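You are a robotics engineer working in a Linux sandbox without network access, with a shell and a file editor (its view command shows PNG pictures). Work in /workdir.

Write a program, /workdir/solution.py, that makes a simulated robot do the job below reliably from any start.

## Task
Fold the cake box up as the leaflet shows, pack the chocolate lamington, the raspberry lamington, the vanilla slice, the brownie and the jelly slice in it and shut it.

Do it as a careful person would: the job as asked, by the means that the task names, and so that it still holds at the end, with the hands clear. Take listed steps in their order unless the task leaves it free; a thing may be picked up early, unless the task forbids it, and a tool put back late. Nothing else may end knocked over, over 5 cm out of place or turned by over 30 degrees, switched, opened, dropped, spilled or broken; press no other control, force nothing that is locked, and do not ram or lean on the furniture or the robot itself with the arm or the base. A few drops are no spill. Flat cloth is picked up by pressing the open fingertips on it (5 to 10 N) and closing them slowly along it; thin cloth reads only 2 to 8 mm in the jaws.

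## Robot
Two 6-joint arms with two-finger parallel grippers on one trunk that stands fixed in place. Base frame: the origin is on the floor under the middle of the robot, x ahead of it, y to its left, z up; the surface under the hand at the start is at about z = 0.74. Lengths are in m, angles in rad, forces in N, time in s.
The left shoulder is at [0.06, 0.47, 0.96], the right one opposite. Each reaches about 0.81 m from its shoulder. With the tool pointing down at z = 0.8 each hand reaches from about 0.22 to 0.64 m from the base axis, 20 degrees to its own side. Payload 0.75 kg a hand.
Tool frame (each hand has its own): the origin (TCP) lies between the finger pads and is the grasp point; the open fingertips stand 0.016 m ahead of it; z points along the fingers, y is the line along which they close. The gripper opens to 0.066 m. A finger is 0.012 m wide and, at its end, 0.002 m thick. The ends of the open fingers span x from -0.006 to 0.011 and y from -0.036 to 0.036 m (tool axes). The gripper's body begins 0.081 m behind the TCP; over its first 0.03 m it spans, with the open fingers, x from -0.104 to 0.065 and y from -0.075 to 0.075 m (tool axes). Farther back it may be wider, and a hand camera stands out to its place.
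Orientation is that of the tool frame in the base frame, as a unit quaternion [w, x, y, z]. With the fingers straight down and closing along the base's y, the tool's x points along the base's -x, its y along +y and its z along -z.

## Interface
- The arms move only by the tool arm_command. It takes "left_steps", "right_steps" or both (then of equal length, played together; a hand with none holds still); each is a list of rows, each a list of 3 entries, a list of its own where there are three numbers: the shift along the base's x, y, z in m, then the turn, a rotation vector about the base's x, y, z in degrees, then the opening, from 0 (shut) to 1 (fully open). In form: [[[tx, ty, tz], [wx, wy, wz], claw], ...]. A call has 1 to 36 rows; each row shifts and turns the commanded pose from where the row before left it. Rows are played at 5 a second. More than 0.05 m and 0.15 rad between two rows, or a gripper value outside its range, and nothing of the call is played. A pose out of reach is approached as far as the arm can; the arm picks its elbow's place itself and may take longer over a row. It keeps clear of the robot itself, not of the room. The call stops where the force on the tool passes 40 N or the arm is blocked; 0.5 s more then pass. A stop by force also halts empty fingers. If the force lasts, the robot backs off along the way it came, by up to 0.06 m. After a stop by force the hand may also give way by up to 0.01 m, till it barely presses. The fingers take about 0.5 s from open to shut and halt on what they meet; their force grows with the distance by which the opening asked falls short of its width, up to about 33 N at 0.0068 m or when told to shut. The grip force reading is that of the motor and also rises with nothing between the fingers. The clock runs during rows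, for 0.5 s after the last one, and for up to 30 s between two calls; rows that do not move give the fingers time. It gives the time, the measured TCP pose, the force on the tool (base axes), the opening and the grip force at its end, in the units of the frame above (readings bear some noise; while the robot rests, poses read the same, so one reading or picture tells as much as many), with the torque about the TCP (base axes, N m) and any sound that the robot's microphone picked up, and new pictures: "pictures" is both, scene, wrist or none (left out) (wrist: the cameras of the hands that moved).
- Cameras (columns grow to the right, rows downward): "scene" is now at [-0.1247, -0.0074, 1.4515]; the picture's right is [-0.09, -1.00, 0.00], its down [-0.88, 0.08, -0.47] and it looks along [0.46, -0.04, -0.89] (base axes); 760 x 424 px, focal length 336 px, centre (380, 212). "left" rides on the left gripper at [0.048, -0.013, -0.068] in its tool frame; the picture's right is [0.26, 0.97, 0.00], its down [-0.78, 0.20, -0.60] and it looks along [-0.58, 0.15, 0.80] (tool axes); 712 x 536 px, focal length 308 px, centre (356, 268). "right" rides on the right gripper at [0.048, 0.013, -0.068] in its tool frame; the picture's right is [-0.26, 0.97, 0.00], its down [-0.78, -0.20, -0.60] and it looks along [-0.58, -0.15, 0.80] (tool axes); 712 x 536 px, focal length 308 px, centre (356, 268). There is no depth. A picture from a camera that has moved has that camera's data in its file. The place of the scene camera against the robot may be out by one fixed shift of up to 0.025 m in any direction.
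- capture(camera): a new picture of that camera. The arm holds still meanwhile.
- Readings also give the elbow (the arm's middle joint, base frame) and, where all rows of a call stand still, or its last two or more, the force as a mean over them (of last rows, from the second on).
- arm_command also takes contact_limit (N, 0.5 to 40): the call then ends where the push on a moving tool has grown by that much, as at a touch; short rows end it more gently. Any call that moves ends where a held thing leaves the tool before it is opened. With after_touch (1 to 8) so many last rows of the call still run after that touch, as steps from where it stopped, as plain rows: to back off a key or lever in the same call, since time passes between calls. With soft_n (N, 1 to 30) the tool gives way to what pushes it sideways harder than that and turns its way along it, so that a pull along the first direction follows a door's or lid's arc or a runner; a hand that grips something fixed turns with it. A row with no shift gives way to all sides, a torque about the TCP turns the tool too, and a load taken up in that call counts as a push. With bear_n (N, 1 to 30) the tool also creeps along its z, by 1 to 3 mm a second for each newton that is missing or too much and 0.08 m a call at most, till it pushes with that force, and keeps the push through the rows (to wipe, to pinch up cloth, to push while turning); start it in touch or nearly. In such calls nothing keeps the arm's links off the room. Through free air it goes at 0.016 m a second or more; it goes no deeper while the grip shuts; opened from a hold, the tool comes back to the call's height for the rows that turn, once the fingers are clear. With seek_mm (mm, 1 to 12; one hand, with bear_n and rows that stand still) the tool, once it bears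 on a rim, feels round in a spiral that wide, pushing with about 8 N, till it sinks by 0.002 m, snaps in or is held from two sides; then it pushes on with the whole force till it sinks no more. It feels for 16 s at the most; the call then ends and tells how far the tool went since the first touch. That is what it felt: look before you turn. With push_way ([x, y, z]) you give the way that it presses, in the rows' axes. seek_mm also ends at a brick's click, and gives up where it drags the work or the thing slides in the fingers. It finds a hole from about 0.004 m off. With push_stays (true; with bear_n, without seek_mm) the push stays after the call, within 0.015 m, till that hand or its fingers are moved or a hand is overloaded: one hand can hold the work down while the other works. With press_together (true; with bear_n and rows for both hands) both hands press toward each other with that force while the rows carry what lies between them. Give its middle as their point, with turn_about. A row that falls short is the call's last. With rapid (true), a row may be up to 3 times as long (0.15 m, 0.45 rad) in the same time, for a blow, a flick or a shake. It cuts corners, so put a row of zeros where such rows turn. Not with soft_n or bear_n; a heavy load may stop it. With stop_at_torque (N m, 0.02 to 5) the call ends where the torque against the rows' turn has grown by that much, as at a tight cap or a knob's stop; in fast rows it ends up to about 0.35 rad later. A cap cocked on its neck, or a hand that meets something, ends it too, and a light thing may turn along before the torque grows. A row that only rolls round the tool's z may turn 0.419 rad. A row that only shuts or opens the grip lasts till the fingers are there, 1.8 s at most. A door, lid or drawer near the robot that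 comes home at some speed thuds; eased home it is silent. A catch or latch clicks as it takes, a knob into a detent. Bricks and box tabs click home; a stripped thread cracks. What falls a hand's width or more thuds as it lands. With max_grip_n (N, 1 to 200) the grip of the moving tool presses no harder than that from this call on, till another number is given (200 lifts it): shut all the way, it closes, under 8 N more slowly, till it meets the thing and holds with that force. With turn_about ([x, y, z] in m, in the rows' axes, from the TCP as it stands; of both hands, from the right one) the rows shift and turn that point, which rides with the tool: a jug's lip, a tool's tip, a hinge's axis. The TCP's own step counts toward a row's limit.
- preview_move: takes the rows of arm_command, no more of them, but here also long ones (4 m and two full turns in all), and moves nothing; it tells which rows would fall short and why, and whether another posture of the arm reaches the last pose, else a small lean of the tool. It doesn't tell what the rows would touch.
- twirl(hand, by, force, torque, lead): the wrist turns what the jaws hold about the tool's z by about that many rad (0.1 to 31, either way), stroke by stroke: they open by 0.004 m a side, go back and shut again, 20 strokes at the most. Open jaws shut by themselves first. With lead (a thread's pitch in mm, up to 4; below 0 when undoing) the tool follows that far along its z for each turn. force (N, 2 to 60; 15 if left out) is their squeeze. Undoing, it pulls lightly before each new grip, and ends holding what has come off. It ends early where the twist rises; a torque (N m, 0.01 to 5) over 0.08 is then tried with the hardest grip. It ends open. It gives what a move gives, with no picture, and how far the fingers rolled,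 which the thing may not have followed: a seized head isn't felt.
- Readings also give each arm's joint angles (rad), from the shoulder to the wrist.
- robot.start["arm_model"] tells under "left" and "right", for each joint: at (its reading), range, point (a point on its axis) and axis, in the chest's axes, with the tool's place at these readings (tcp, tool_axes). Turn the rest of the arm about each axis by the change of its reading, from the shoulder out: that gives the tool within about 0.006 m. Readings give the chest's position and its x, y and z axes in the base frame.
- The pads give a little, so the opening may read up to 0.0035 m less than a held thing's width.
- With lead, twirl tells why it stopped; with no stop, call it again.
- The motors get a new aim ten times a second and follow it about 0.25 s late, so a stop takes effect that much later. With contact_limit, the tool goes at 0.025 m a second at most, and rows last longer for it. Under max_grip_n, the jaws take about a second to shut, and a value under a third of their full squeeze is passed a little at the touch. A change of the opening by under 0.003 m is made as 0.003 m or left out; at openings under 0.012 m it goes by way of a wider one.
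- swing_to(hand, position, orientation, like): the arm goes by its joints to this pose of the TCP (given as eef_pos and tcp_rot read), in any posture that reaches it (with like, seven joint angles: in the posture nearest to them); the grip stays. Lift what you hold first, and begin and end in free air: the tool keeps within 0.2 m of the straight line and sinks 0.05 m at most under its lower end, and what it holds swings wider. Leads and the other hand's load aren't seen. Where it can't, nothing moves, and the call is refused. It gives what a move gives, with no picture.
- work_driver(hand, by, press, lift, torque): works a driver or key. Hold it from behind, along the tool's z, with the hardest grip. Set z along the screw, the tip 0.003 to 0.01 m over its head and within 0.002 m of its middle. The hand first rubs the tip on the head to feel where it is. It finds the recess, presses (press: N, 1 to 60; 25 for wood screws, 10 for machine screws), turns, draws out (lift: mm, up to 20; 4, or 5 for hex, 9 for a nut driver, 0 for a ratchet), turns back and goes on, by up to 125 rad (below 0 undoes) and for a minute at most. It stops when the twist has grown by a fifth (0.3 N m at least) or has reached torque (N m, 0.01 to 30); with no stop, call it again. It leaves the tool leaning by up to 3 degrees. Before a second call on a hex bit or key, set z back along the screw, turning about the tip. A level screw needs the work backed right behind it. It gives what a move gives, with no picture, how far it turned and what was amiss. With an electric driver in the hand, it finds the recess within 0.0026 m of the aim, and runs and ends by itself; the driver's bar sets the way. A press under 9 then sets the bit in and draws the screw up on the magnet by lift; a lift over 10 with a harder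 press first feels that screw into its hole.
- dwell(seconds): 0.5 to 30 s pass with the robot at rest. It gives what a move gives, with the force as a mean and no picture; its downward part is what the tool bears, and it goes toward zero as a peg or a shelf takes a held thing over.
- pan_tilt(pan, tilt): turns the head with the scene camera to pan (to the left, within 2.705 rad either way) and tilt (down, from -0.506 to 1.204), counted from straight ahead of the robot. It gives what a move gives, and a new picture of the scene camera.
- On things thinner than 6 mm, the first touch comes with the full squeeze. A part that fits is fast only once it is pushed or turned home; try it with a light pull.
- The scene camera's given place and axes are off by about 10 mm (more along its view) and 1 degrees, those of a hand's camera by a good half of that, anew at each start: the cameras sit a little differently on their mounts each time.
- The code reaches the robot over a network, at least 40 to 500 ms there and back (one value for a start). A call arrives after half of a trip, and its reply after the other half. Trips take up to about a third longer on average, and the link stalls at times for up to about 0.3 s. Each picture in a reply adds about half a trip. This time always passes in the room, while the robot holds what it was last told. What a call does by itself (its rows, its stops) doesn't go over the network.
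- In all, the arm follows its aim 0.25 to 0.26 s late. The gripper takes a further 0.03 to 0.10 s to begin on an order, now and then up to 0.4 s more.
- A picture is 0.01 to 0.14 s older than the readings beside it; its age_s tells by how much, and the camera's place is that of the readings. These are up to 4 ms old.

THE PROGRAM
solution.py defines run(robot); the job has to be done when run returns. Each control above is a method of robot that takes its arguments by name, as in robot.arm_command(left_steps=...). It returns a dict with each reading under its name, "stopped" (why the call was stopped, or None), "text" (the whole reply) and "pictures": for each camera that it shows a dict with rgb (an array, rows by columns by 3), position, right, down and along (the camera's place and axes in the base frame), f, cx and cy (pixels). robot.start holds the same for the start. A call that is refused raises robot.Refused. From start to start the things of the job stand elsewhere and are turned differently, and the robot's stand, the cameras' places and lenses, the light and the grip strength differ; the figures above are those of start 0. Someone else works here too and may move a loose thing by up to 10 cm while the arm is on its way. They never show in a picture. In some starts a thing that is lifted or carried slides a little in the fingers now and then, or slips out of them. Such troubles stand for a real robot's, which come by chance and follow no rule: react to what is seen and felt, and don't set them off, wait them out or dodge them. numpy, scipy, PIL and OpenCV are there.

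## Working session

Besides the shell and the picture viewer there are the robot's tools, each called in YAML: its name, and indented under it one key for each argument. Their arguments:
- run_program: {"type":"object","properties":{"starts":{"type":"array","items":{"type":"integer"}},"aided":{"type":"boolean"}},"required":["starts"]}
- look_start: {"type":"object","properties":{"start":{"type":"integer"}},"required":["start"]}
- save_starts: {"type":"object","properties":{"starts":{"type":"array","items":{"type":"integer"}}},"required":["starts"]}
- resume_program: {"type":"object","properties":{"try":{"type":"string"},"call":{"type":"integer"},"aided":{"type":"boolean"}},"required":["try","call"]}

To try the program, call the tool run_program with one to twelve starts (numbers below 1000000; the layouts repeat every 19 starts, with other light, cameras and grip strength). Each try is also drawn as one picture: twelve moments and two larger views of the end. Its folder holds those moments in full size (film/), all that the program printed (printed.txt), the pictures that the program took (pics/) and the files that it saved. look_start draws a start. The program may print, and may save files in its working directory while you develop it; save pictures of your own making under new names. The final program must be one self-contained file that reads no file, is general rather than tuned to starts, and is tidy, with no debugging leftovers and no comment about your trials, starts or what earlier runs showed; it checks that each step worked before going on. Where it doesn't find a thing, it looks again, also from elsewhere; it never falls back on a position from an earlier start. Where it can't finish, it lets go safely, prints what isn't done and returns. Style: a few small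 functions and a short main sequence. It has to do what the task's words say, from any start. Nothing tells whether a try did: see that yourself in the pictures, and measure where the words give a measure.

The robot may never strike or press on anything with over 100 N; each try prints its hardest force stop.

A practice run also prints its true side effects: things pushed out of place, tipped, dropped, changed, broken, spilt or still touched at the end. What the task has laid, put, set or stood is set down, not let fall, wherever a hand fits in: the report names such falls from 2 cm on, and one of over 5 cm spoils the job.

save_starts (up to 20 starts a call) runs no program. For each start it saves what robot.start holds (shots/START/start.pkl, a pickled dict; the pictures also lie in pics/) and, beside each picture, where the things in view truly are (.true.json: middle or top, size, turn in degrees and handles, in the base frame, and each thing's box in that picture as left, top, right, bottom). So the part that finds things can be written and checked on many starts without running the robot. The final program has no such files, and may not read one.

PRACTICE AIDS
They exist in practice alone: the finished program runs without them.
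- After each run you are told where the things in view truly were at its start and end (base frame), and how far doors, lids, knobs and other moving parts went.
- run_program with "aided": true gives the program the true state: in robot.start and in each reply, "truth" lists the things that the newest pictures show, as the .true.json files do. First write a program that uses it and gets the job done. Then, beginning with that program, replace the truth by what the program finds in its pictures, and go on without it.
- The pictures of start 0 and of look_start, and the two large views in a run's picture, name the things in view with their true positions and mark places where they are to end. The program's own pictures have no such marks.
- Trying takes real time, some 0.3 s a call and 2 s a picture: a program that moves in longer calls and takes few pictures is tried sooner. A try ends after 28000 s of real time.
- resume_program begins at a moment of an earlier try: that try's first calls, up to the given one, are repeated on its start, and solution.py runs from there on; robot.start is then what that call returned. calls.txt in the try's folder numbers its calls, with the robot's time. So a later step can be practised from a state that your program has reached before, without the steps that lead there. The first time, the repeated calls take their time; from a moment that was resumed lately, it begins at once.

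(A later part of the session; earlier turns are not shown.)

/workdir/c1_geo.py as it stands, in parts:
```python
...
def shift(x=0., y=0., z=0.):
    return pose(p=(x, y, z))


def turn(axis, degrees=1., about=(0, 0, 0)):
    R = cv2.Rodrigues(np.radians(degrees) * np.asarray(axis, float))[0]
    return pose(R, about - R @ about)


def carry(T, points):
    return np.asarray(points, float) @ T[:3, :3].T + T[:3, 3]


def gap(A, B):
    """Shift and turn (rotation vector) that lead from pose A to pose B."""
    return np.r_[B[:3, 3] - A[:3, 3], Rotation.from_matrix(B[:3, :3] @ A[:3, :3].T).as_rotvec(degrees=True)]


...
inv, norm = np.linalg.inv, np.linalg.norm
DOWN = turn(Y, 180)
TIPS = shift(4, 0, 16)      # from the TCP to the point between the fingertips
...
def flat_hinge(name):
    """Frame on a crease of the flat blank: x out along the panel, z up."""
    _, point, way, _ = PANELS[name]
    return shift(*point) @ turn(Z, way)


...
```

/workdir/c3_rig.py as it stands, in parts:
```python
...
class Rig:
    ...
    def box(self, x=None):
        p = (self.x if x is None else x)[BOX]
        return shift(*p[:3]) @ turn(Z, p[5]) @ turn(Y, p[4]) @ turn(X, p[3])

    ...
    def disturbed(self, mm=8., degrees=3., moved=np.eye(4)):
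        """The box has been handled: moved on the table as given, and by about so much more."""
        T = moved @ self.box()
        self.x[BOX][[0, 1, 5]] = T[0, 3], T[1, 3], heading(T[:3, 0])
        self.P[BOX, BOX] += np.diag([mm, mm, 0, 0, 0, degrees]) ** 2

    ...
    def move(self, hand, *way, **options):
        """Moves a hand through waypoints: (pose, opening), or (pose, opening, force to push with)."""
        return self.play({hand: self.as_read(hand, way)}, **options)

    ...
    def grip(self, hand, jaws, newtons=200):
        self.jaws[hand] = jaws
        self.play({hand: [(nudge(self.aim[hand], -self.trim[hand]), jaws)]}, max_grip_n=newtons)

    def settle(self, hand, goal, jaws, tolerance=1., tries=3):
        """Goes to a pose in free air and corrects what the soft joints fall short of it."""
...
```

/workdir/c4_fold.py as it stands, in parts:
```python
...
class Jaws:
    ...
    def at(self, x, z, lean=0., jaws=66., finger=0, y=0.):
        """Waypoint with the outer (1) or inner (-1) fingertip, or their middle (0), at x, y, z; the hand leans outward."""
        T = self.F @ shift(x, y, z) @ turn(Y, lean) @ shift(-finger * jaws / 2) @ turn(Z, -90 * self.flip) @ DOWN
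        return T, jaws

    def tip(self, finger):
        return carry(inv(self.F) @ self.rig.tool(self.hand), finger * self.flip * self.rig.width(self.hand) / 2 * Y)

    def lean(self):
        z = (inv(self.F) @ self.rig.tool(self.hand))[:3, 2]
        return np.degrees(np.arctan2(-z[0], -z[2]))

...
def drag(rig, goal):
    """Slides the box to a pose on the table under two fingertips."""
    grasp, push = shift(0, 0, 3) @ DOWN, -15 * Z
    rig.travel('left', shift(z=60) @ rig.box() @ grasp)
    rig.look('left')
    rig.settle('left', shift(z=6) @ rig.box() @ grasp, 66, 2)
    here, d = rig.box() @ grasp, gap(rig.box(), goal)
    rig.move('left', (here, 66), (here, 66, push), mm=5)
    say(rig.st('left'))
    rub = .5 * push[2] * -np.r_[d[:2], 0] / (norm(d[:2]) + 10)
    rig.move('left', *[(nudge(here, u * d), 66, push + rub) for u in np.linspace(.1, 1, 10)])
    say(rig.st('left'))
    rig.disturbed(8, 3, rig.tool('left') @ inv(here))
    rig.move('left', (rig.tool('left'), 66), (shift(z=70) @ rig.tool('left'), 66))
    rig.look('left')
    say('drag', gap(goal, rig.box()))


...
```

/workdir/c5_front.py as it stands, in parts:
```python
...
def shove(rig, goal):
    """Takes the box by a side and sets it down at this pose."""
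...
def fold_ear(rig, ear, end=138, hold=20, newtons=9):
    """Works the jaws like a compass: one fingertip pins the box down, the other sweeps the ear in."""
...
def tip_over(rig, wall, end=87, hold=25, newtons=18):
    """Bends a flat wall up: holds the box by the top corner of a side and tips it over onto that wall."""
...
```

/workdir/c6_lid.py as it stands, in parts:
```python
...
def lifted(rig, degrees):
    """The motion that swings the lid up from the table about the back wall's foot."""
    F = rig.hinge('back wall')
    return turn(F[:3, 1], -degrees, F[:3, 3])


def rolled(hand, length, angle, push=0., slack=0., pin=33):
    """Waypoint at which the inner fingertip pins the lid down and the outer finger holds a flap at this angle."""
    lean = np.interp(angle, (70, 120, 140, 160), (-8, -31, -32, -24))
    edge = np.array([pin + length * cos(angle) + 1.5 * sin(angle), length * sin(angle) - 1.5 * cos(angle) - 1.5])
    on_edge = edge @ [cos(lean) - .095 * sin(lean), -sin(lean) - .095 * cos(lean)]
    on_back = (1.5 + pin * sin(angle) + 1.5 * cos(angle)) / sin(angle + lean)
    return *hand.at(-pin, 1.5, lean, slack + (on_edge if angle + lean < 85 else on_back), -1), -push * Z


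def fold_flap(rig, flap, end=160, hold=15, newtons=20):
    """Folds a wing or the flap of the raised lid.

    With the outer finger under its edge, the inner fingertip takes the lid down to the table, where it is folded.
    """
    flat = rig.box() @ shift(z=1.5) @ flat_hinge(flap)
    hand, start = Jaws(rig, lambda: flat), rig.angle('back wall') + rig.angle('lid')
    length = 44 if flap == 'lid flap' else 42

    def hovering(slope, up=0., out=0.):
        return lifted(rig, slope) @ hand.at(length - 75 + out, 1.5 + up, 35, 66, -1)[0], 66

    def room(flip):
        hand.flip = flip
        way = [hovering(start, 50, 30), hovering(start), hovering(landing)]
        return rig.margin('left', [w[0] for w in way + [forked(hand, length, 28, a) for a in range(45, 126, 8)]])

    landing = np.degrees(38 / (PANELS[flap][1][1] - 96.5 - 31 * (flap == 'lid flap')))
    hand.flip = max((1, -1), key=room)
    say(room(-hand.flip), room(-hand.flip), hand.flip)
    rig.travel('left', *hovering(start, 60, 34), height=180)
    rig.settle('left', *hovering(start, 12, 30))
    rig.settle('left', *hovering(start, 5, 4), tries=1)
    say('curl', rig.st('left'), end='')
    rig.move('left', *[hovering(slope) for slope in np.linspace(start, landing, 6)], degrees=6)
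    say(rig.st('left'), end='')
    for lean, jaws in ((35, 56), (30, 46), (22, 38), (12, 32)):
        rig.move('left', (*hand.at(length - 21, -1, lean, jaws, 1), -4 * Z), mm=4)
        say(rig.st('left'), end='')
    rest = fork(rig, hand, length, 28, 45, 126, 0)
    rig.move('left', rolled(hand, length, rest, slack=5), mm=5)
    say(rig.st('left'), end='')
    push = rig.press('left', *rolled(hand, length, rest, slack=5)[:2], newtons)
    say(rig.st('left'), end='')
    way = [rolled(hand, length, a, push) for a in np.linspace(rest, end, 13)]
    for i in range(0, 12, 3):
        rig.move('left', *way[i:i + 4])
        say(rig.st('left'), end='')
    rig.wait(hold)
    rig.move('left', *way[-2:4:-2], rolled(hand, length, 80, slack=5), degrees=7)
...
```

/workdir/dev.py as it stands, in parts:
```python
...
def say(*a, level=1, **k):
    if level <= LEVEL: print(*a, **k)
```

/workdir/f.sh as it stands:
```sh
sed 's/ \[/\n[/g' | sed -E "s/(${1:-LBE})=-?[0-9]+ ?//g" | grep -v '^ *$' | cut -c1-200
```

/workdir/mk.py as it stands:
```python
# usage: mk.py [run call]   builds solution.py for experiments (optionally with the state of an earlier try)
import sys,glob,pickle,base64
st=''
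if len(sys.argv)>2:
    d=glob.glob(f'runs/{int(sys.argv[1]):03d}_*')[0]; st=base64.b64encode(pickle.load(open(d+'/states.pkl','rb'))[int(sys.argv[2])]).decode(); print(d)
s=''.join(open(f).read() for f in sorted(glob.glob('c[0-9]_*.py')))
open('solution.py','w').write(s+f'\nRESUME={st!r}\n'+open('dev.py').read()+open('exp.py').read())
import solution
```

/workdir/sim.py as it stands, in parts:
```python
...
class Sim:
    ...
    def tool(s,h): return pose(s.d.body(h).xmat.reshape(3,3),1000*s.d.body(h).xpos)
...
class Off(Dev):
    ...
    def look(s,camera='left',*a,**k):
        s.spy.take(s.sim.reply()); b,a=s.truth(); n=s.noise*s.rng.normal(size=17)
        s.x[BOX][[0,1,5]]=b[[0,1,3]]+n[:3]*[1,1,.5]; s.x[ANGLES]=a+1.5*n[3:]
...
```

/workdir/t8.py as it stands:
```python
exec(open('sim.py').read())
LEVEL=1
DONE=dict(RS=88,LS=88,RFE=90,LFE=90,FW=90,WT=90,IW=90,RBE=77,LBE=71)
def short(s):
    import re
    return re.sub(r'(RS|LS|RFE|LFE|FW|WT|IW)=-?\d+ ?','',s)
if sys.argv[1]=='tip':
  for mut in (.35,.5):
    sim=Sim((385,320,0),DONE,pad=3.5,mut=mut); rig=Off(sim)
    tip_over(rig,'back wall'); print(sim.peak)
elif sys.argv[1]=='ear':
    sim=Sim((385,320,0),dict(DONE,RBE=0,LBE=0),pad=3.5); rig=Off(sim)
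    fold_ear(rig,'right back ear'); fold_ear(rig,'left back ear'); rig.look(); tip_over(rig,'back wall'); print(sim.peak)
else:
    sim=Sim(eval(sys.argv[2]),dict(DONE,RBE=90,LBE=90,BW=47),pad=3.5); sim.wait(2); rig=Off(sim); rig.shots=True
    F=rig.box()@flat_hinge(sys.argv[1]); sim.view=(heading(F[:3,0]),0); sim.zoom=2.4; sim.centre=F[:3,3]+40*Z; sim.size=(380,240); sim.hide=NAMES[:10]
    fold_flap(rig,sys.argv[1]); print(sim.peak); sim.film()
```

```bash
cd /workdir; python3 - <<'EOF'
s=open('c6_lid.py').read()
s=s.replace("        return lifted(rig, slope) @ hand.at(length - 75 + out, 1.5 + up, 35, 66, -1)[0], 66\n","""        tip = carry(lifted(rig, slope) @ flat, (length - 75 + out, 0, 1.5 + up))
        x, y, z = carry(inv(flat), tip)
        return hand.at(x, z, 35 - slope * (flap == 'lid flap'), 66, -1, y)
""")
s=s.replace("way = [hovering(start, 50, 30), hovering(start), hovering(landing)]","way = [hovering(start), hovering(landing), hand.at(21, 0, 28), hand.at(21, 0, 20)]")
s=s.replace("    rig.settle('left', *hovering(start, 12, 30))","    rig.look('left')\n    flat = rig.box() @ shift(z=1.5) @ flat_hinge(flap)\n    rig.settle('left', *hovering(start, 12, 30))")
open('c6_lid.py','w').write(s)
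EOF
python3 t8.py 'right lid wing' '(380,320,0)' | sh f.sh 'RS|LS|RFE|LFE|FW|WT|IW|RBE|LBE' | cut -c1-120;python3 t8.py 'left lid wing' '(400,340,-12)' | sh f.sh 'RS|LS|RFE|LFE|FW|WT|IW|RBE|LBE'| cut -c1-120; python3 t8.py 'lid flap' '(380,320,0)' | sh f.sh 'RS|LS|RFE|LFE|FW|WT|IW|RBE|LBE'| cut -c1-120
```

```text
  CLICK
-74.82885538712358 14.671103245266877 -1
curl 
[6](85,217,89 w66 g0 F19,2,-3 b-4,0,-0 y2 BW=36 | )
[7](80,251,21 w66 g1 F-18,-4,7 b-4,7,33 y2 BW=34 | Lf-1/table:2)
[8](84,252,18 w55 g3 F-20,-5,13 b-4,8,35 y2 BW=33 | Lf-1/table:7)
[9](86,252,13 w46 g2 F15,2,-0 b-4,10,40 y2 BW=33 | Lf-1/table:5)
[10](87,253,8 w38 g1 F13,2,0 b-8,14,55 y2 BW=33 LID=-2 RW=3 | Lf-1/table:6 Lf+1/LID:1 Lf-1/RW:1)
[11](88,253,4 w33 g7 F11,1,1 b-8,15,52 y2 BW=33 LID=-2 RW=17 LW=2 | Lf-1/table:5 WT/LFE:1 Lf+1/RW:7 Lf-1/RW:9)
[12](-2,-3,18 w3 g33 F-4,-1,22 b-13,32,55 y-5 BW=35 RW=124 | Lf+1/RW:32 Lf-1/RW:35)
[14](14,2,20 w2 g33 F-1,-1,13 b11,24,54 y2 BW=34 RW=68 | WT/RFE:1 WT/LFE:1 Lf+1/RW:33 Lf-1/RW:32)
[15](82,258,7 w60 g0 F10,2,-4 b11,23,54 y2 BW=34 RW=64 | WT/RFE:2 WT/LFE:1 Lf+1/LID:2)
[16](82,258,7 w59 g2 F-4,-2,31 b11,24,55 y2 BW=35 RW=64 | WT/RFE:1 Lf+1/LID:24)
[17](73,257,9 w43 g1 F10,3,17 b11,24,55 y2 BW=35 RW=92 | WT/RFE:1 WT/LFE:1 Lf+1/LID:24 Lf-1/RW:2)
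[18](67,257,11 w32 g4 F4,1,20 b11,24,55 y2 BW=35 RW=117 | WT/LFE:1 Lf+1/LID:12 Lf-1/RW:8)
[19](64,257,11 w25 g3 F-4,-1,38 b12,24,55 y2 BW=35 RW=137 | WT/LFE:1 Lf+1/LID:17 Lf-1/RW:11)
[20](64,257,7 w17 g1 F-4,-1,22 b12,24,55 y2 BW=34 RW=157 | WT/LFE:2 Lf+1/LID:13 Lf-1/RW:11)
[22](82,258,9 w51 g1 F-10,-3,9 b12,22,53 y2 BW=33 RW=93 | WT/LFE:1 Lf+1/LID:3)
[24](86,211,114 w3 g15 F-12,2,4 b-0,8,1 y0 BW=41 RW=89 | WT/RFE:1 WT/LFE:2 Lf+1/RW:15 Lf-1/RW:15)=> BW=39 RW=90
{}
  CLICK
-63.57567100568136 26.29154718639225 1
curl 
[4](-85,217,89 w66 g0 F-7,-6,6 b3,-2,-0 y-1 BW=36 | )
[5](-80,251,22 w66 g0 F-4,-7,12 b3,5,34 y-1 BW=35 | )
[6](-85,252,17 w56 g2 F-8,-10,23 b3,6,37 y-1 BW=34 | Lf+1/table:11)
[7](-88,252,13 w46 g2 F-7,-5,8 b3,8,41 y-1 BW=33 | Lf+1/table:18)
[8](-89,253,8 w38 g0 F-2,-2,-5 b10,11,56 y-1 BW=34 LID=-2 LW=4 | Lf+1/table:5 WT/RFE:1 Lf-1/LID:1 Lf+1/LW:1)
[9](-91,256,4 w33 g5 F-7,-7,11 b10,14,54 y-1 BW=34 LID=-2 LW=18 | Lf+1/table:3 WT/RFE:1 WT/LFE:1 Lf+1/LW:5 Lf-1/LW:7)
[10](-18,1,19 w3 g33 F4,4,14 b8,17,54 y-0 BW=34 LW=121 | WT/RFE:1 WT/LFE:1 Lf+1/LW:37 Lf-1/LW:36)
[12](4,-2,18 w2 g33 F1,0,10 b2,18,54 y-1 BW=35 LW=66 | WT/RFE:1 WT/LFE:1 Lf+1/LW:35 Lf-1/LW:35)
[13](-82,257,7 w59 g0 F-9,-5,7 b2,18,54 y-1 BW=34 LW=64 | WT/RFE:1 WT/LFE:1)
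[14](-82,257,7 w59 g2 F-0,1,26 b2,18,55 y-1 BW=35 LW=64 | WT/RFE:1 Lf-1/LID:21)
[15](-73,257,9 w43 g2 F-12,-6,27 b2,19,56 y-1 BW=35 LW=82 | WT/RFE:1 WT/LFE:1 Lf-1/LID:22 Lf+1/LW:2)
[16](-66,257,11 w31 g2 F-12,-6,28 b2,20,56 y-1 BW=36 LW=107 | WT/RFE:1 Lf-1/LID:22 Lf+1/LW:4)
[17](-63,257,10 w25 g3 F-13,-6,28 b2,21,57 y-1 BW=36 LW=122 | WT/RFE:1 WT/LFE:1 Lf-1/LID:23 Lf+1/LW:10)
[18](-72,257,8 w18 g6 F6,4,14 b2,20,57 y-1 BW=36 LW=111 | WT/RFE:1 Lf-1/LID:8 Lf+1/LW:12)
[20](-78,257,10 w52 g0 F10,6,-6 b2,19,55 y-1 BW=35 LW=72 | WT/RFE:2 WT/LFE:1)
[22](-85,210,118 w3 g15 F11,2,-6 b13,6,5 y4 BW=36 LW=85 | WT/RFE:1 Lf+1/LW:15 Lf-1/LW:15)=> BW=36 LW=73
{}
  CLICK
-56.42689607227379 29.71414244963271 1
curl 
[5](-0,289,141 w66 g0 F-3,-0,7 b-0,-4,-0 y-0 BW=36 | )
[6](0,327,26 w66 g0 F-9,-8,6 b-0,-0,37 y-1 BW=33 | WT/RFE:1)
[7](-1,334,17 w56 g2 F-9,-8,13 b-0,1,40 y-1 BW=33 | Lf+1/table:6 WT/RFE:1)
[8](-2,336,13 w46 g1 F8,8,-2 b-0,4,45 y-1 BW=33 | Lf+1/table:4 WT/RFE:1)
[9](-3,337,8 w38 g2 F7,7,-2 b0,4,49 y-0 BW=34 FL=9 | Lf+1/table:4 WT/RFE:1 Lf-1/LID:3 Lf+1/FL:3)
[10](-3,338,4 w33 g5 F7,6,-2 b1,5,54 y-0 BW=34 FL=23 | Lf+1/table:3 WT/RFE:1 Lf+1/FL:5 Lf-1/FL:6)
[11](-10,1,14 w3 g33 F-0,0,11 b16,16,56 y2 BW=35 FL=123 RW=2 | WT/RFE:1 WT/LFE:1 Lf+1/FL:34 Lf-1/FL:32)
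[13](5,-1,14 w2 g33 F-7,8,6 b2,15,54 y-1 BW=35 FL=67 RW=2 | WT/RFE:1 WT/LFE:1 Lf+1/FL:35 Lf-1/FL:35)
[14](1,329,8 w60 g0 F10,5,-7 b2,14,53 y-1 BW=34 FL=65 RW=2 | WT/RFE:1 WT/LFE:1)
[15](-1,328,7 w60 g2 F-4,-1,29 b2,14,53 y-1 BW=33 FL=65 RW=2 | WT/RFE:1 WT/LFE:1 Lf-1/LID:22)
[16](-1,319,9 w43 g1 F8,4,14 b2,14,53 y-1 BW=33 FL=88 RW=2 | WT/RFE:1 WT/LFE:1 Lf-1/LID:20 Lf+1/FL:2)
[17](-1,313,11 w32 g0 F-1,0,32 b2,14,53 y-1 BW=33 FL=111 RW=2 | WT/RFE:1 WT/LFE:1 Lf-1/LID:26 Lf+1/FL:6)
[18](-0,310,10 w25 g4 F-0,0,32 b2,14,52 y-1 BW=33 FL=131 RW=2 | Lf-1/LID:24 Lf+1/FL:9)
[19](-0,307,7 w16 g1 F-1,-0,13 b2,15,52 y-1 BW=33 FL=156 RW=2 | WT/RFE:1 WT/LFE:1 Lf-1/LID:9 Lf+1/FL:10 Lf-1/FL:1)
[21](2,324,10 w52 g0 F-1,-1,-6 b2,17,56 y-1 BW=36 FL=92 RW=2 | )
[23](1,267,165 w3 g15 F3,0,-7 b9,-1,-0 y1 BW=39 FL=90 RW=2 | WT/RFE:1 WT/LFE:1 Lf+1/FL:14 Lf-1/FL:15)=> BW=37 FL=89 RW=2
{}
```

```bash
cd /workdir; python3 - <<'EOF'
s=open('c6_lid.py').read()
s=s.replace("(length - 75 + out, 0, 1.5 + up))","(length - 75 + out + .35 * slope * wing, 0, 1.5 + up))")
s=s.replace("35 - slope * (flap == 'lid flap'), 66","35 - slope * (not wing), 66")
s=s.replace("    length = 44 if flap == 'lid flap' else 42\n","    wing = 'wing' in flap\n    length = 42 if wing else 44\n").replace("31 * (flap == 'lid flap')","31 * (not wing)")
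s=s.replace("hovering(start, 60, 34)","hovering(start, 60, 30)").replace("hovering(start, 12, 30)","hovering(start, 12, 26)").replace("hovering(start, 5, 4)","hovering(start, 5, 2)")
s=s.replace("    rig.move('left', rolled(hand, length, rest, slack=5), mm=5)\n","    x, _, z = hand.tip(0)\n    flat = flat @ shift(x - z * np.tan(np.radians(hand.lean())))\n    say(x,z,hand.lean())\n    rig.move('left', rolled(hand, length, rest, slack=5), mm=5)\n")
s=s.replace("slack=0., pin=33)","slack=0., pin=35)").replace("(-8, -31, -32, -24)","(-8, -34, -34, -26)")
open('c6_lid.py','w').write(s)
EOF
for a in "right lid wing:(380,320,0)" "left lid wing:(400,340,-12)" "lid flap:(380,320,0)"; do python3 t8.py "${a%%:*}" "${a##*:}" | sh f.sh 'RS|LS|RFE|LFE|FW|WT|IW|RBE|LBE' | sed -E 's/WT\/.FE:[0-9]+ //g'| cut -c1-120 > /tmp/o_${a:0:3}$RANDOM.txt & done; wait; cat /tmp/o_*; rm /tmp/o_*
```

```text
  CLICK
-64.27854885180602 26.29154718639228 1
curl 
[3](-97,217,89 w66 g0 F-8,-8,11 b0,-0,-0 y0 BW=35 | )
[4](-86,251,21 w66 g0 F-4,-7,12 b-0,6,33 y-0 BW=34 | )
[5](-89,252,17 w56 g2 F-12,-13,29 b-0,8,36 y0 BW=33 | Lf+1/table:19)
[6](-92,253,13 w46 g2 F-13,-8,21 b3,10,46 y0 BW=33 LW=2 | Lf+1/table:32 Lf-1/LID:1)
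[7](-93,253,8 w38 g2 F-8,-5,11 b11,13,58 y1 BW=34 LID=-2 RW=2 LW=10 | Lf+1/table:20 Lf-1/LID:4 Lf+1/LW:3)
[8](-91,255,4 w33 g3 F-8,-7,13 b20,18,55 y2 BW=34 RW=2 LW=25 | Lf+1/table:4 Lf-1/LID:4 Lf+1/LW:4)
[9](-11,-2,14 w3 g33 F7,4,9 b7,20,56 y1 BW=35 RW=2 LW=122 | Lf+1/LW:37 Lf-1/LW:37)
[11](5,-0,15 w3 g33 F-3,-2,2 b-3,12,50 y-1 BW=34 LID=-2 RW=2 LW=67 | Lf+1/LW:34 Lf-1/LW:34)4.228082615502274 15.53220550
[12](-79,258,8 w61 g0 F-9,-5,7 b-2,13,53 y-0 BW=34 RW=2 LW=65 | Lf-1/LID:1)
[13](-79,258,7 w61 g2 F-0,1,27 b-2,14,54 y-0 BW=34 RW=2 LW=65 | Lf-1/LID:21)
[14](-70,258,10 w45 g2 F-12,-6,28 b-2,14,55 y-0 BW=35 RW=2 LW=93 | Lf-1/LID:22 Lf+1/LW:2)
[15](-64,259,12 w35 g0 F-13,-6,29 b-2,15,55 y-0 BW=35 RW=2 LW=118 | Lf-1/LID:24 Lf+1/LW:7)
[16](-60,259,11 w26 g3 F-12,-5,29 b-2,16,57 y-0 BW=36 RW=2 LW=139 | Lf-1/LID:19 Lf+1/LW:8)
[17](-58,259,8 w17 g2 F11,6,14 b-2,16,58 y-0 BW=37 LW=159 | Lf-1/LID:11 Lf+1/LW:10)
[19](-76,257,10 w54 g0 F10,5,-6 b-3,17,59 y-0 BW=37 LW=94 | WT/LFE:1)
[21](-85,210,117 w3 g15 F11,1,-7 b6,-1,0 y1 BW=39 LW=89 | Lf+1/LW:15 Lf-1/LW:15)=> BW=38 LW=90
{}
  CLICK
-56.42689607227379 29.71414244963271 1
curl 
[5](-0,288,140 w66 g0 F-3,-0,7 b-0,-6,-0 y-0 BW=35 | )
[6](0,326,26 w66 g0 F-9,-8,6 b-0,0,37 y-0 BW=34 | WT/LFE:1)
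[7](-1,334,17 w56 g2 F-9,-8,13 b-0,1,40 y-0 BW=33 | Lf+1/table:6 WT/LFE:1)
[8](-2,336,13 w46 g1 F8,8,-2 b-0,3,44 y-0 BW=33 | Lf+1/table:5 WT/LFE:1)
[9](-3,337,8 w38 g2 F7,7,-2 b0,4,49 y-0 BW=34 FL=10 | Lf+1/table:4 Lf-1/LID:3 Lf+1/FL:3)
[10](-3,338,4 w33 g5 F7,6,-2 b1,6,55 y-0 BW=35 FL=24 | Lf+1/table:4 Lf+1/FL:5 Lf-1/FL:6)
[11](-9,1,13 w3 g33 F1,-0,9 b17,15,56 y3 BW=35 FL=123 | Lf+1/FL:34 Lf-1/FL:33)
[13](5,-0,14 w2 g33 F-7,8,6 b1,15,54 y-1 BW=35 FL=66 | Lf+1/FL:32 Lf-1/FL:33)3.756567014855591 14.281596443765238 23.094
[14](1,325,8 w62 g0 F10,5,-7 b1,15,53 y-1 BW=34 FL=65 | WT/LFE:1)
[15](-1,325,7 w62 g2 F-4,-1,29 b1,15,53 y-1 BW=33 FL=65 | Lf-1/LID:22)
[16](-1,316,10 w46 g1 F7,4,15 b1,14,53 y-1 BW=33 FL=92 | Lf-1/LID:19 Lf+1/FL:2)
[17](-0,309,12 w35 g0 F-1,0,32 b1,15,53 y-1 BW=33 FL=116 | Lf-1/LID:26 Lf+1/FL:6)
[18](-0,305,11 w26 g2 F-0,0,32 b1,15,52 y-1 BW=33 FL=138 | Lf-1/LID:22 Lf+1/FL:7)
[19](0,303,8 w17 g2 F-1,-0,13 b1,15,52 y-1 BW=32 FL=159 | Lf-1/LID:13 Lf+1/FL:9)
[21](1,321,11 w55 g0 F-1,-1,-6 b1,13,48 y-1 BW=31 FL=94 | WT/LFE:1)
[23](1,265,164 w3 g15 F3,0,-7 b7,-4,-0 y1 BW=39 FL=90 | Lf+1/FL:15 Lf-1/FL:15)=> BW=37 FL=90
{}
  CLICK
-74.82885538712344 14.6711030596502 -1
curl 
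[6](97,217,89 w66 g0 F20,2,-3 b-0,0,-0 y0 BW=34 | )
[7](85,251,20 w66 g1 F1,-0,6 b-0,6,32 y0 BW=33 | Lf-1/table:7)
[8](88,252,17 w56 g2 F-12,-4,14 b-0,7,35 y0 BW=33 | Lf-1/table:10)
[9](90,252,13 w46 g1 F18,2,-0 b-3,11,48 y0 BW=33 RW=2 | Lf-1/table:5 Lf+1/LID:1 Lf-1/RW:1)
[10](89,253,8 w39 g3 F14,2,0 b-9,13,56 y1 BW=33 LID=-2 RW=12 LW=2 | Lf-1/table:5 Lf+1/LID:4 Lf-1/RW:4)
[11](89,253,4 w33 g3 F12,2,0 b-9,13,52 y1 BW=33 LID=-2 RW=26 LW=2 | Lf-1/table:5 Lf+1/LID:4 Lf-1/RW:5)
[12](-6,-1,13 w3 g33 F-1,0,15 b-14,26,56 y-4 BW=35 RW=123 | Lf+1/RW:32 Lf-1/RW:34)
[14](10,1,14 w3 g33 F-6,-2,7 b5,19,52 y0 BW=33 RW=68 | Lf+1/RW:33 Lf-1/RW:33)8.427748509038679 13.999985817774188 22.459
[15](84,258,7 w62 g0 F10,2,-4 b5,19,53 y1 BW=33 RW=64 | Lf+1/LID:2)
[16](83,258,7 w61 g2 F-4,-2,31 b5,20,54 y1 BW=34 RW=64 | Lf+1/LID:25)
[17](75,257,10 w45 g2 F10,3,17 b5,20,55 y1 BW=34 RW=90 | Lf+1/LID:24 Lf-1/RW:2)
[18](68,257,13 w35 g2 F3,0,23 b5,20,54 y1 BW=34 RW=114 | Lf+1/LID:12 Lf-1/RW:6)
[19](65,257,11 w26 g2 F-5,-1,40 b5,21,54 y0 BW=34 FL=2 RW=135 | Lf+1/LID:20 Lf-1/RW:9)
[20](64,257,8 w17 g1 F-2,-1,14 b6,21,55 y0 BW=34 FL=2 RW=156 | Lf+1/LID:14 Lf-1/RW:9)
[22](85,258,10 w54 g1 F-9,-3,9 b7,19,52 y0 BW=33 RW=93 | Lf+1/LID:2)
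[24](89,211,114 w3 g15 F-12,2,4 b3,1,-0 y0 BW=40 FL=2 RW=90 | Lf+1/RW:13 Lf-1/RW:14)=> BW=38 FL=2 RW=90
{}
```

```bash
cd /workdir; cat > exp.py <<'EOF'

def trial(rig):
    rig.grip('left', 66)
    rig.move('left', (shift(z=90) @ rig.tool('left'), 66), mm=15)
    rig.disturbed()
    rig.look('left')
    shove(rig, shift(385, 320))
    for s in ('right', 'left'):
        fold_ear(rig, s + ' back ear')
    rig.look('left')
    tip_over(rig, 'back wall', 84, 0)
    rig.move('left', (shift(z=90) @ rig.tool('left'), 66), mm=15)
    rig.look('left')
    print(rig.st('left'))
    fold_flap(rig, 'right lid wing')
    rig.grip('left', 66)
    rig.look('left')
    rig.look('scene')
    print(rig.st('left'))
EOF
python3 mk.py 45 239
```

```text
runs/045_start10
```

resume_program:
  try: "045_start10"
  call: 239
  aided: true

```text
start 10: the program ran to its end; ended at 842 s after 85 calls; force stops 1, the hardest at 43 N; side effects: none; picture: runs/047_start10/film.png
truly, at the start (base frame, m): cake box middle [0.409, 0.338, 0.741], turned 4.0 degrees; chocolate lamington middle [0.464, -0.157, 0.764], turned 58.0 degrees; cake box inside top [0.409, 0.34, 0.743], turned 4.0 degrees; raspberry lamington middle [0.505, -0.091, 0.764], turned 58.0 degrees; vanilla slice middle [0.392, -0.112, 0.763], turned 58.0 degrees; brownie middle [0.432, -0.047, 0.762], turned 58.0 degrees; jelly slice middle [0.327, -0.046, 0.763], turned 58.0 degrees; cake box front wall middle [0.418, 0.215, 0.741], turned to -0.0 degrees (shut 90.0, open 0.0); cake box wall top middle [0.42, 0.185, 0.741], turned to -0.0 degrees (shut 90.0, open 0.0); cake box left front ear middle [0.3, 0.207, 0.741], turned to -0.0 degrees (shut 90.0, open 0.0); cake box inner wall middle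 [0.423, 0.156, 0.741], turned to -0.0 degrees (shut 90.0, open 0.0); cake box left side middle [0.291, 0.329, 0.741], turned to 0.0 degrees (shut 90.0, open 0.0); cake box right front ear middle [0.536, 0.225, 0.741], turned to -0.0 degrees (shut 90.0, open 0.0); cake box right side middle [0.526, 0.347, 0.741], turned to 0.0 degrees (shut 90.0, open 0.0); cake board middle [0.412, -0.08, 0.745], turned 58.0 degrees; cake box back wall middle [0.399, 0.461, 0.741], turned to -0.0 degrees (shut 90.0, open 0.0)
truly, at the end (base frame, m): cake box middle [0.356, 0.316, 0.741], turned 3.0 degrees; chocolate lamington middle [0.464, -0.157, 0.764], turned 58.0 degrees; cake box inside top [0.356, 0.317, 0.743], turned 3.0 degrees; raspberry lamington middle [0.505, -0.091, 0.764], turned 58.0 degrees; vanilla slice middle [0.392, -0.112, 0.763], turned 58.0 degrees; brownie middle [0.432, -0.047, 0.762], turned 58.0 degrees; jelly slice middle [0.327, -0.046, 0.763], turned 58.0 degrees; cake box right lid wing middle [0.437, 0.541, 0.826], turned to 71.0 degrees (shut 90.0, open 0.0); cake box lid middle [0.343, 0.541, 0.807], turned to -1.3 degrees (shut 90.0, open 0.0); cake box lid flap middle [0.337, 0.643, 0.857], turned to 0.5 degrees (shut 90.0, open 0.0); cake box right back ear middle [0.414, 0.416, 0.769], turned to 83.0 degrees (shut 90.0, open 0.0); cake box back wall middle [0.349, 0.436, 0.754], turned to 27.6 degrees (shut 90.0, open 0.0); cake box left lid wing middle [0.235, 0.538, 0.809], turned to 1.2 degrees (shut 90.0, open 0.0); cake box left back ear middle [0.289, 0.407, 0.767], turned to 87.2 degrees (shut 90.0, open 0.0); cake box right side middle [0.448, 0.321, 0.768], turned to 88.8 degrees (shut 90.0, open 0.0); cake box left side middle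 [0.266, 0.31, 0.768], turned to 91.3 degrees (shut 90.0, open 0.0)
truly, parts that move: cake box front wall turns from 90 (shut) to 0 (open) degrees: -0 at the start, -0 to 89.6 on the way, 89.6 at the end; cake box wall top turns from 90 (shut) to 0 (open) degrees: -0 at the start, -0 to 78.4 on the way, 78.4 at the end; cake box left front ear turns from 90 (shut) to 0 (open) degrees: -0 at the start, -0 to -0 on the way, -0 at the end; cake box inner wall turns from 90 (shut) to 0 (open) degrees: -0 at the start, -0 to 100.6 on the way, 100.6 at the end; cake box left side turns from 90 (shut) to 0 (open) degrees: 0 at the start, 0 to 91.4 on the way, 91.3 at the end; cake box right front ear turns from 90 (shut) to 0 (open) degrees: -0 at the start, -0 to -0 on the way, -0 at the end; cake box right side turns from 90 (shut) to 0 (open) degrees: 0 at the start, 0 to 89.1 on the way, 88.8 at the end; cake box back wall turns from 90 (shut) to 0 (open) degrees: -0 at the start, -0.1 to 85.5 on the way, 27.6 at the end
W=101 BW=26) [302](86,252,24 w66 g0 F1,-0,1 b-1,4,14 y1 RS=89 LS=91 RFE=90 LFE=90 RBE=83 LBE=87 FW=90 WT=78 IW=101 BW=24 LID=-2) [303](86,255,17 w55 g0 F-3,-1,5 b-2,5,20 y1 RS=89 LS=91 RFE=90 LFE=90 RBE=83 LBE=87 FW=90 WT=78 IW=101 BW=23 LID=-2) [304](87,256,12 w45 g0 F7,2,1 b-8,6,38 y1 RS=89 LS=91 RFE=90 LFE=90 RBE=83 LBE=87 FW=90 WT=78 IW=101 BW=21 LID=-3 RW=3) [305](87,256,8 w39 g4 F6,2,2 b-10,6,37 y1 RS=89 LS=91 RFE=90 LFE=90 RBE=83 LBE=87 FW=90 WT=78 IW=101 BW=22 LID=-2 RW=18) [306](89,256,4 w33 g4 F5,0,0 b-9,7,36 y1 RS=89 LS=91 RFE=90 LFE=90 RBE=83 LBE=87 FW=90 WT=78 IW=101 BW=22 RW=36) [307](-9,-1,15 w2 g34 F1,1,3 b-8,6,37 y1 RS=89 LS=91 RFE=90 LFE=90 RBE=83 LBE=87 FW=90 WT=78 IW=101 BW=21 LID=-2 RW=125) [309](5,-0,15 w2 g32 F-6,-1,1 b3,3,31 y1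 RS=89 LS=91 RFE=90 LFE=90 RBE=83 LBE=87 FW=90 WT=78 IW=101 BW=21 LID=-5 RW=66)4.243874855297804 15.358861016276133 21.734771035144405
 [310](79,257,10 w62 g0 F6,0,-3 b4,2,28 y2 RS=89 LS=91 RFE=90 LFE=90 RBE=83 LBE=87 FW=90 WT=78 IW=101 BW=20 LID=-3 RW=66) [311](75,256,7 w61 g0 F4,-0,19 b2,3,33 y2 RS=89 LS=91 RFE=90 LFE=90 RBE=83 LBE=87 FW=90 WT=78 IW=101 BW=21 RW=67) [312](64,255,9 w44 g0 F7,1,10 b0,2,34 y2 RS=89 LS=91 RFE=90 LFE=90 RBE=83 LBE=87 FW=90 WT=78 IW=101 BW=21 RW=97)  [313] left OOR: row 6 (row 6: the arm can't take that pose from this posture; short by 0.005 m and 0.035 rad)
 [313](59,255,12 w35 g2 F3,0,8 b0,2,34 y2 RS=89 LS=91 RFE=90 LFE=90 RBE=83 LBE=87 FW=90 WT=78 IW=101 BW=21 RW=119)  [314] stopped in row 5 (left hand): the force on the tool passed its limit at 43 N (the readings are from after the stop); the
 [314](59,256,12 w31 g2 F1,0,2 b0,2,34 y2 RS=89 LS=91 RFE=90 LFE=90 RBE=83 LBE=87 FW=90 WT=78 IW=101 BW=21 RW=126) [315](54,256,7 w16 g0 F-7,-3,24 b-2,-5,33 y8 RS=89 LS=91 RFE=90 LFE=90 RBE=83 LBE=87 FW=90 WT=78 IW=101 BW=20 RW=101)  [317] left OOR: row 7 (row 7: the arm can't take that pose from this posture; short by 0.005 m and 0.035 rad)
 [317](63,257,12 w36 g0 F2,-0,19 b-2,-5,33 y8 RS=89 LS=91 RFE=90 LFE=90 RBE=83 LBE=87 FW=90 WT=78 IW=101 BW=20 RW=74)  [318] left OOR: row 1 (row 1: the arm can't take that pose from this posture; short by 0.004 m and 0.052 rad)
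 [319](67,233,67 w2 g17 F0,-1,-4 b-28,-8,0 y-1 RS=89 LS=91 RFE=90 LFE=90 RBE=83 LBE=87 FW=90 WT=78 IW=101 BW=24 RW=86)=> RS=89 LS=91 RFE=90 LFE=90 RBE=83 LBE=87 FW=90 WT=78 IW=101 BW=30 RW=71
 [324](83,211,112 w66 g0 F0,-0,-3 b0,1,-1 y0 RS=89 LS=91 RFE=90 LFE=90 RBE=83 LBE=87 FW=90 WT=78 IW=101 BW=28 RW=71)
real 234 calls 324
```

```bash
cd /workdir; cat > r.sh <<'EOF'
d=$(ls -d runs/* | tail -1); echo $d; cat $d/printed.txt | sh f.sh "${1:-XX}" | cut -c1-${2:-130}
EOF
sh r.sh 'RS|LS|RFE|LFE|FW|WT|IW'
```

```text
runs/047_start10
01:05:36
shove 
[247](112,-63,33 w2 g33 F-6,3,5 b17,-57,0 y-1 LBE=-10 )[-3.3  3.8 -0.  -0.   0.  -1.2] LBE=-10 
-1 41.3961548666373
ear 
[257](61,114,7 w65 g0 F4,-2,18 b-3,3,-1 y1 RBE=5 LBE=-10 )
[258](52,111,8 w45 g0 F7,0,6 b-4,4,-1 y0 RBE=47 LBE=-10 )
[259](43,99,12 w38 g0 F-9,1,26 b-4,4,-1 y0 RBE=108 LBE=-10 )
[260](46,90,16 w59 g0 F-6,-1,11 b-3,4,-1 y0 RBE=141 LBE=-10 )=> RBE=84 LBE=-10 
1 44.29141758039761
ear 
[268](-60,114,7 w65 g0 F-2,-1,21 b2,-3,-1 y-2 RBE=84 LBE=-2 )
[269](-52,113,7 w46 g0 F-9,-2,22 b1,-2,-1 y-2 RBE=84 LBE=27 )
[270](-41,101,11 w38 g0 F4,-2,7 b9,-1,-1 y2 RBE=84 LBE=93 )
[271](-45,92,15 w60 g0 F6,-0,6 b9,0,0 y2 RBE=84 LBE=143 )=> RBE=84 LBE=85 
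10.709203636537381
tip 
[280](-93,85,46 w2 g33 F1,0,3 b-4,-0,-1 y-0 RBE=84 LBE=85 )
[281](-91,96,48 w2 g33 F4,-1,-0 b-2,1,24 y-0 RBE=84 LBE=85 BW=13)push 18 
[282](-93,89,46 w2 g32 F5,1,26 b-2,-1,15 y1 RBE=84 LBE=85 BW=9)
[283](-95,116,45 w2 g32 F4,-3,10 b-10,17,36 y-2 RBE=83 LBE=85 BW=22)
[284](-93,130,40 w2 g33 F-6,3,28 b-9,33,62 y-2 RBE=85 LBE=88 BW=40)
[285](-91,140,29 w2 g33 F-4,6,20 b-7,60,85 y-1 RBE=87 LBE=89 BW=63)
[286](-92,145,14 w2 g33 F-2,4,13 b-5,94,96 y-0 RBE=89 LBE=89 BW=85)
[288](-93,82,46 w2 g34 F-4,1,5 b-3,-3,5 y2 RBE=83 LBE=87 BW=26)=> RBE=83 LBE=88 BW=26
[292](-85,55,183 w66 g0 F-1,-1,-2 b0,2,-1 y0 RBE=83 LBE=88 BW=26)
-83.4985694758667 16.50211129215819 -1
curl 
[301](91,239,57 w66 g0 F11,2,-4 b-2,2,-1 y1 RBE=83 LBE=88 BW=26)
[302](86,252,24 w66 g0 F1,-0,1 b-1,4,14 y1 RBE=83 LBE=87 BW=24 LID=-2)
[303](86,255,17 w55 g0 F-3,-1,5 b-2,5,20 y1 RBE=83 LBE=87 BW=23 LID=-2)
[304](87,256,12 w45 g0 F7,2,1 b-8,6,38 y1 RBE=83 LBE=87 BW=21 LID=-3 RW=3)
[305](87,256,8 w39 g4 F6,2,2 b-10,6,37 y1 RBE=83 LBE=87 BW=22 LID=-2 RW=18)
[306](89,256,4 w33 g4 F5,0,0 b-9,7,36 y1 RBE=83 LBE=87 BW=22 RW=36)
[307](-9,-1,15 w2 g34 F1,1,3 b-8,6,37 y1 RBE=83 LBE=87 BW=21 LID=-2 RW=125)
[309](5,-0,15 w2 g32 F-6,-1,1 b3,3,31 y1 RBE=83 LBE=87 BW=21 LID=-5 RW=66)4.243874855297804 15.358861016276133 21.734771035144405
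[310](79,257,10 w62 g0 F6,0,-3 b4,2,28 y2 RBE=83 LBE=87 BW=20 LID=-3 RW=66)
[311](75,256,7 w61 g0 F4,-0,19 b2,3,33 y2 RBE=83 LBE=87 BW=21 RW=67)
[312](64,255,9 w44 g0 F7,1,10 b0,2,34 y2 RBE=83 LBE=87 BW=21 RW=97) 
[313] left OOR: row 6 (row 6: the arm can't take that pose from this posture; short by 0.005 m and 0.035 rad)
[313](59,255,12 w35 g2 F3,0,8 b0,2,34 y2 RBE=83 LBE=87 BW=21 RW=119) 
[314] stopped in row 5 (left hand): the force on the tool passed its limit at 43 N (the readings are from after the stop); the
[314](59,256,12 w31 g2 F1,0,2 b0,2,34 y2 RBE=83 LBE=87 BW=21 RW=126)
[315](54,256,7 w16 g0 F-7,-3,24 b-2,-5,33 y8 RBE=83 LBE=87 BW=20 RW=101) 
[317] left OOR: row 7 (row 7: the arm can't take that pose from this posture; short by 0.005 m and 0.035 rad)
[317](63,257,12 w36 g0 F2,-0,19 b-2,-5,33 y8 RBE=83 LBE=87 BW=20 RW=74) 
[318] left OOR: row 1 (row 1: the arm can't take that pose from this posture; short by 0.004 m and 0.052 rad)
[319](67,233,67 w2 g17 F0,-1,-4 b-28,-8,0 y-1 RBE=83 LBE=87 BW=24 RW=86)=> RBE=83 LBE=87 BW=30 RW=71
[324](83,211,112 w66 g0 F0,-0,-3 b0,1,-1 y0 RBE=83 LBE=87 BW=28 RW=71)
real 234 calls 324
```

```bash
cd /workdir
cat > exp.py <<'EOF'

def trial(rig):
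    import re
    first = True
    for y in (300, 470, 600):
      for name, R in (('railx L0', turn(Z,-90)@DOWN), ('railx L20', turn(Y,-20)@turn(Z,-90)@DOWN), ('railx L35', turn(Y,-35)@turn(Z,-90)@DOWN), ('railx L35 yaw-20', turn(Z,-20)@turn(Y,-35)@turn(Z,-90)@DOWN), ('raily L0', DOWN), ('raily L20', turn(Y,-20)@DOWN), ('side35', turn(X,-35)@DOWN)):
        out = []
        for z in (5, 60, 120, 200):
            here = rig.aim['left'] @ inv(TIPS); T = shift(440 if 'L35' not in name else 400, y, z) @ R @ inv(TIPS)
            d = gap(here, T)
            rows = [[list(d[:3]/1000), list(d[3:]), 1.]] + [[[-.008,0,0],[0,0,0],1.]]*35
            t = rig.robot.r.preview_move(left_steps=rows)['text']
            if first: print(t[:600]); first = False
            m = re.search(r'rows? (\d+)', t)
            why = re.search(r'\(row \d+: ([^;]*)', t)
            out.append(f"{(440 if 'L35' not in name else 400)-8*(int(m.group(1))-1) if m else 0} {why.group(1)[-18:] if why else ''}")
        print(y, name, out)
EOF
python3 mk.py 47 292
```

```text
runs/047_start10
```

resume_program:
  try: "047_start10"
  call: 292
  aided: true

```text
start 10: the program ran to its end; ended at 794 s after 84 calls; force stops 0; side effects: none; picture: runs/048_start10/film.png
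truly, at the start (base frame, m): cake box middle [0.409, 0.338, 0.741], turned 4.0 degrees; chocolate lamington middle [0.464, -0.157, 0.764], turned 58.0 degrees; cake box inside top [0.409, 0.34, 0.743], turned 4.0 degrees; raspberry lamington middle [0.505, -0.091, 0.764], turned 58.0 degrees; vanilla slice middle [0.392, -0.112, 0.763], turned 58.0 degrees; brownie middle [0.432, -0.047, 0.762], turned 58.0 degrees; jelly slice middle [0.327, -0.046, 0.763], turned 58.0 degrees; cake box front wall middle [0.418, 0.215, 0.741], turned to -0.0 degrees (shut 90.0, open 0.0); cake box wall top middle [0.42, 0.185, 0.741], turned to -0.0 degrees (shut 90.0, open 0.0); cake box left front ear middle [0.3, 0.207, 0.741], turned to -0.0 degrees (shut 90.0, open 0.0); cake box inner wall middle [0.423, 0.156, 0.741], turned to -0.0 degrees (shut 90.0, open 0.0); cake box left side middle [0.291, 0.329, 0.741], turned to 0.0 degrees (shut 90.0, open 0.0); cake box right front ear middle [0.536, 0.225, 0.741], turned to -0.0 degrees (shut 90.0, open 0.0); cake box right side middle [0.526, 0.347, 0.741], turned to 0.0 degrees (shut 90.0, open 0.0); cake board middle [0.412, -0.08, 0.745], turned 58.0 degrees; cake box back wall middle [0.399, 0.461, 0.741], turned to -0.0 degrees (shut 90.0, open 0.0)
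truly, at the end (base frame, m): cake box middle [0.385, 0.328, 0.741], turned 4.0 degrees; chocolate lamington middle [0.464, -0.157, 0.764], turned 58.0 degrees; cake box inside top [0.384, 0.33, 0.743], turned 4.0 degrees; raspberry lamington middle [0.505, -0.091, 0.764], turned 58.0 degrees; vanilla slice middle [0.392, -0.112, 0.763], turned 58.0 degrees; brownie middle [0.432, -0.047, 0.762], turned 58.0 degrees; jelly slice middle [0.327, -0.046, 0.763], turned 58.0 degrees; cake box left side middle [0.294, 0.323, 0.768], turned to 91.4 degrees (shut 90.0, open 0.0); cake box left back ear middle [0.317, 0.419, 0.767], turned to 87.5 degrees (shut 90.0, open 0.0); cake box wall top middle [0.391, 0.235, 0.795], turned to 78.4 degrees (shut 90.0, open 0.0); cake box back wall middle [0.377, 0.449, 0.753], turned to 26.1 degrees (shut 90.0, open 0.0); cake box inner wall middle [0.39, 0.239, 0.77], turned to 100.6 degrees (shut 90.0, open 0.0); cake box left lid wing middle [0.262, 0.552, 0.805], turned to 0.7 degrees (shut 90.0, open 0.0); cake box right back ear middle [0.441, 0.429, 0.769], turned to 83.3 degrees (shut 90.0, open 0.0); cake box front wall middle [0.391, 0.232, 0.768], turned to 89.6 degrees (shut 90.0, open 0.0); cake box lid middle [0.37, 0.555, 0.803], turned to -1.3 degrees (shut 90.0, open 0.0)
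truly, parts that move: cake box front wall turns from 90 (shut) to 0 (open) degrees: -0 at the start, -0 to 89.6 on the way, 89.6 at the end; cake box wall top turns from 90 (shut) to 0 (open) degrees: -0 at the start, -0 to 78.4 on the way, 78.4 at the end; cake box left front ear turns from 90 (shut) to 0 (open) degrees: -0 at the start, -0 to -0 on the way, -0 at the end; cake box inner wall turns from 90 (shut) to 0 (open) degrees: -0 at the start, -0 to 100.6 on the way, 100.6 at the end; cake box left side turns from 90 (shut) to 0 (open) degrees: 0 at the start, 0 to 91.4 on the way, 91.4 at the end; cake box right front ear turns from 90 (shut) to 0 (open) degrees: -0 at the start, -0 to -0 on the way, -0 at the end; cake box right side turns from 90 (shut) to 0 (open) degrees: 0 at the start, 0 to 89.1 on the way, 88.8 at the end; cake box back wall turns from 90 (shut) to 0 (open) degrees: -0 at the start, -0.1 to 85.5 on the way, 26.1 at the end
01:12:43
left hand would fall short: row 27, 28, 29, 30, 31, 32, 33, 34, 35, 36 (row 27: the arm would meet the robot's body; short by 0.005 m and 0.0 rad; no clear posture reaches the last pose from here)
300 railx L0 ["232 t the robot's body", "216 t the robot's body", '0 ', '0 ']
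300 railx L20 ["280 t the robot's body", "240 t the robot's body", '0 ', '0 ']
300 railx L35 ["296 t the robot's body", "256 t the robot's body", '0 ', '0 ']
300 railx L35 yaw-20 ["296 t the robot's body", '400  from this posture', '0 ', '0 ']
300 raily L0 ["192 t the robot's body", "184 t the robot's body", '0 ', '0 ']
300 raily L20 ["264 t the robot's body", "192 t the robot's body", '0 ', '0 ']
300 side35 ["232 t the robot's body", "192 t the robot's body", '0 ', '0 ']
470 railx L0 ["240 t the robot's body", "224 t the robot's body", "200 t the robot's body", '0 ']
470 railx L20 ['344  from this posture', "264 t the robot's body", "224 t the robot's body", '0 ']
470 railx L35 ['400 s at the shoulder)', '400  from this posture', "256 t the robot's body", "184 t the robot's body"]
470 railx L35 yaw-20 ['400  from this posture', '400  from this posture', "264 t the robot's body", "192 t the robot's body"]
470 raily L0 ["224 t the robot's body", "200 t the robot's body", "168 t the robot's body", '0 ']
470 raily L20 ['360  from this posture', "248 t the robot's body", "208 t the robot's body", '0 ']
470 side35 ["232 t the robot's body", "208 t the robot's body", "168 t the robot's body", '0 ']
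600 railx L0 ["232 t the robot's body", "216 t the robot's body", '0 ', '0 ']
600 railx L20 ['328 s at the shoulder)', "240 t the robot's body", '168 s at the shoulder)', '0 ']
600 railx L35 ['400  from this posture', '400 s at the shoulder)', '320 s at the shoulder)', '216 s at the shoulder)']
600 railx L35 yaw-20 ['400 s at the shoulder)', '400 s at the shoulder)', '400 s at the shoulder)', '336 s at the shoulder)']
600 raily L0 ["192 t the robot's body", "184 t the robot's body", '0 ', '0 ']
600 raily L20 ["264 t the robot's body", "192 t the robot's body", '0 ', '0 ']
600 side35 ["200 t the robot's body", "176 t the robot's body", '0 ', '0 ']
real 25 calls 292
```

```bash
cd /workdir; cat $(ls -d runs/* | tail -1)/printed.txt
```

```text
01:12:43
left hand would fall short: row 27, 28, 29, 30, 31, 32, 33, 34, 35, 36 (row 27: the arm would meet the robot's body; short by 0.005 m and 0.0 rad; no clear posture reaches the last pose from here)
300 railx L0 ["232 t the robot's body", "216 t the robot's body", '0 ', '0 ']
300 railx L20 ["280 t the robot's body", "240 t the robot's body", '0 ', '0 ']
300 railx L35 ["296 t the robot's body", "256 t the robot's body", '0 ', '0 ']
300 railx L35 yaw-20 ["296 t the robot's body", '400  from this posture', '0 ', '0 ']
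300 raily L0 ["192 t the robot's body", "184 t the robot's body", '0 ', '0 ']
300 raily L20 ["264 t the robot's body", "192 t the robot's body", '0 ', '0 ']
300 side35 ["232 t the robot's body", "192 t the robot's body", '0 ', '0 ']
470 railx L0 ["240 t the robot's body", "224 t the robot's body", "200 t the robot's body", '0 ']
470 railx L20 ['344  from this posture', "264 t the robot's body", "224 t the robot's body", '0 ']
470 railx L35 ['400 s at the shoulder)', '400  from this posture', "256 t the robot's body", "184 t the robot's body"]
470 railx L35 yaw-20 ['400  from this posture', '400  from this posture', "264 t the robot's body", "192 t the robot's body"]
470 raily L0 ["224 t the robot's body", "200 t the robot's body", "168 t the robot's body", '0 ']
470 raily L20 ['360  from this posture', "248 t the robot's body", "208 t the robot's body", '0 ']
470 side35 ["232 t the robot's body", "208 t the robot's body", "168 t the robot's body", '0 ']
600 railx L0 ["232 t the robot's body", "216 t the robot's body", '0 ', '0 ']
600 railx L20 ['328 s at the shoulder)', "240 t the robot's body", '168 s at the shoulder)', '0 ']
600 railx L35 ['400  from this posture', '400 s at the shoulder)', '320 s at the shoulder)', '216 s at the shoulder)']
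600 railx L35 yaw-20 ['400 s at the shoulder)', '400 s at the shoulder)', '400 s at the shoulder)', '336 s at the shoulder)']
600 raily L0 ["192 t the robot's body", "184 t the robot's body", '0 ', '0 ']
600 raily L20 ["264 t the robot's body", "192 t the robot's body", '0 ', '0 ']
600 side35 ["200 t the robot's body", "176 t the robot's body", '0 ', '0 ']
real 25 calls 292
```

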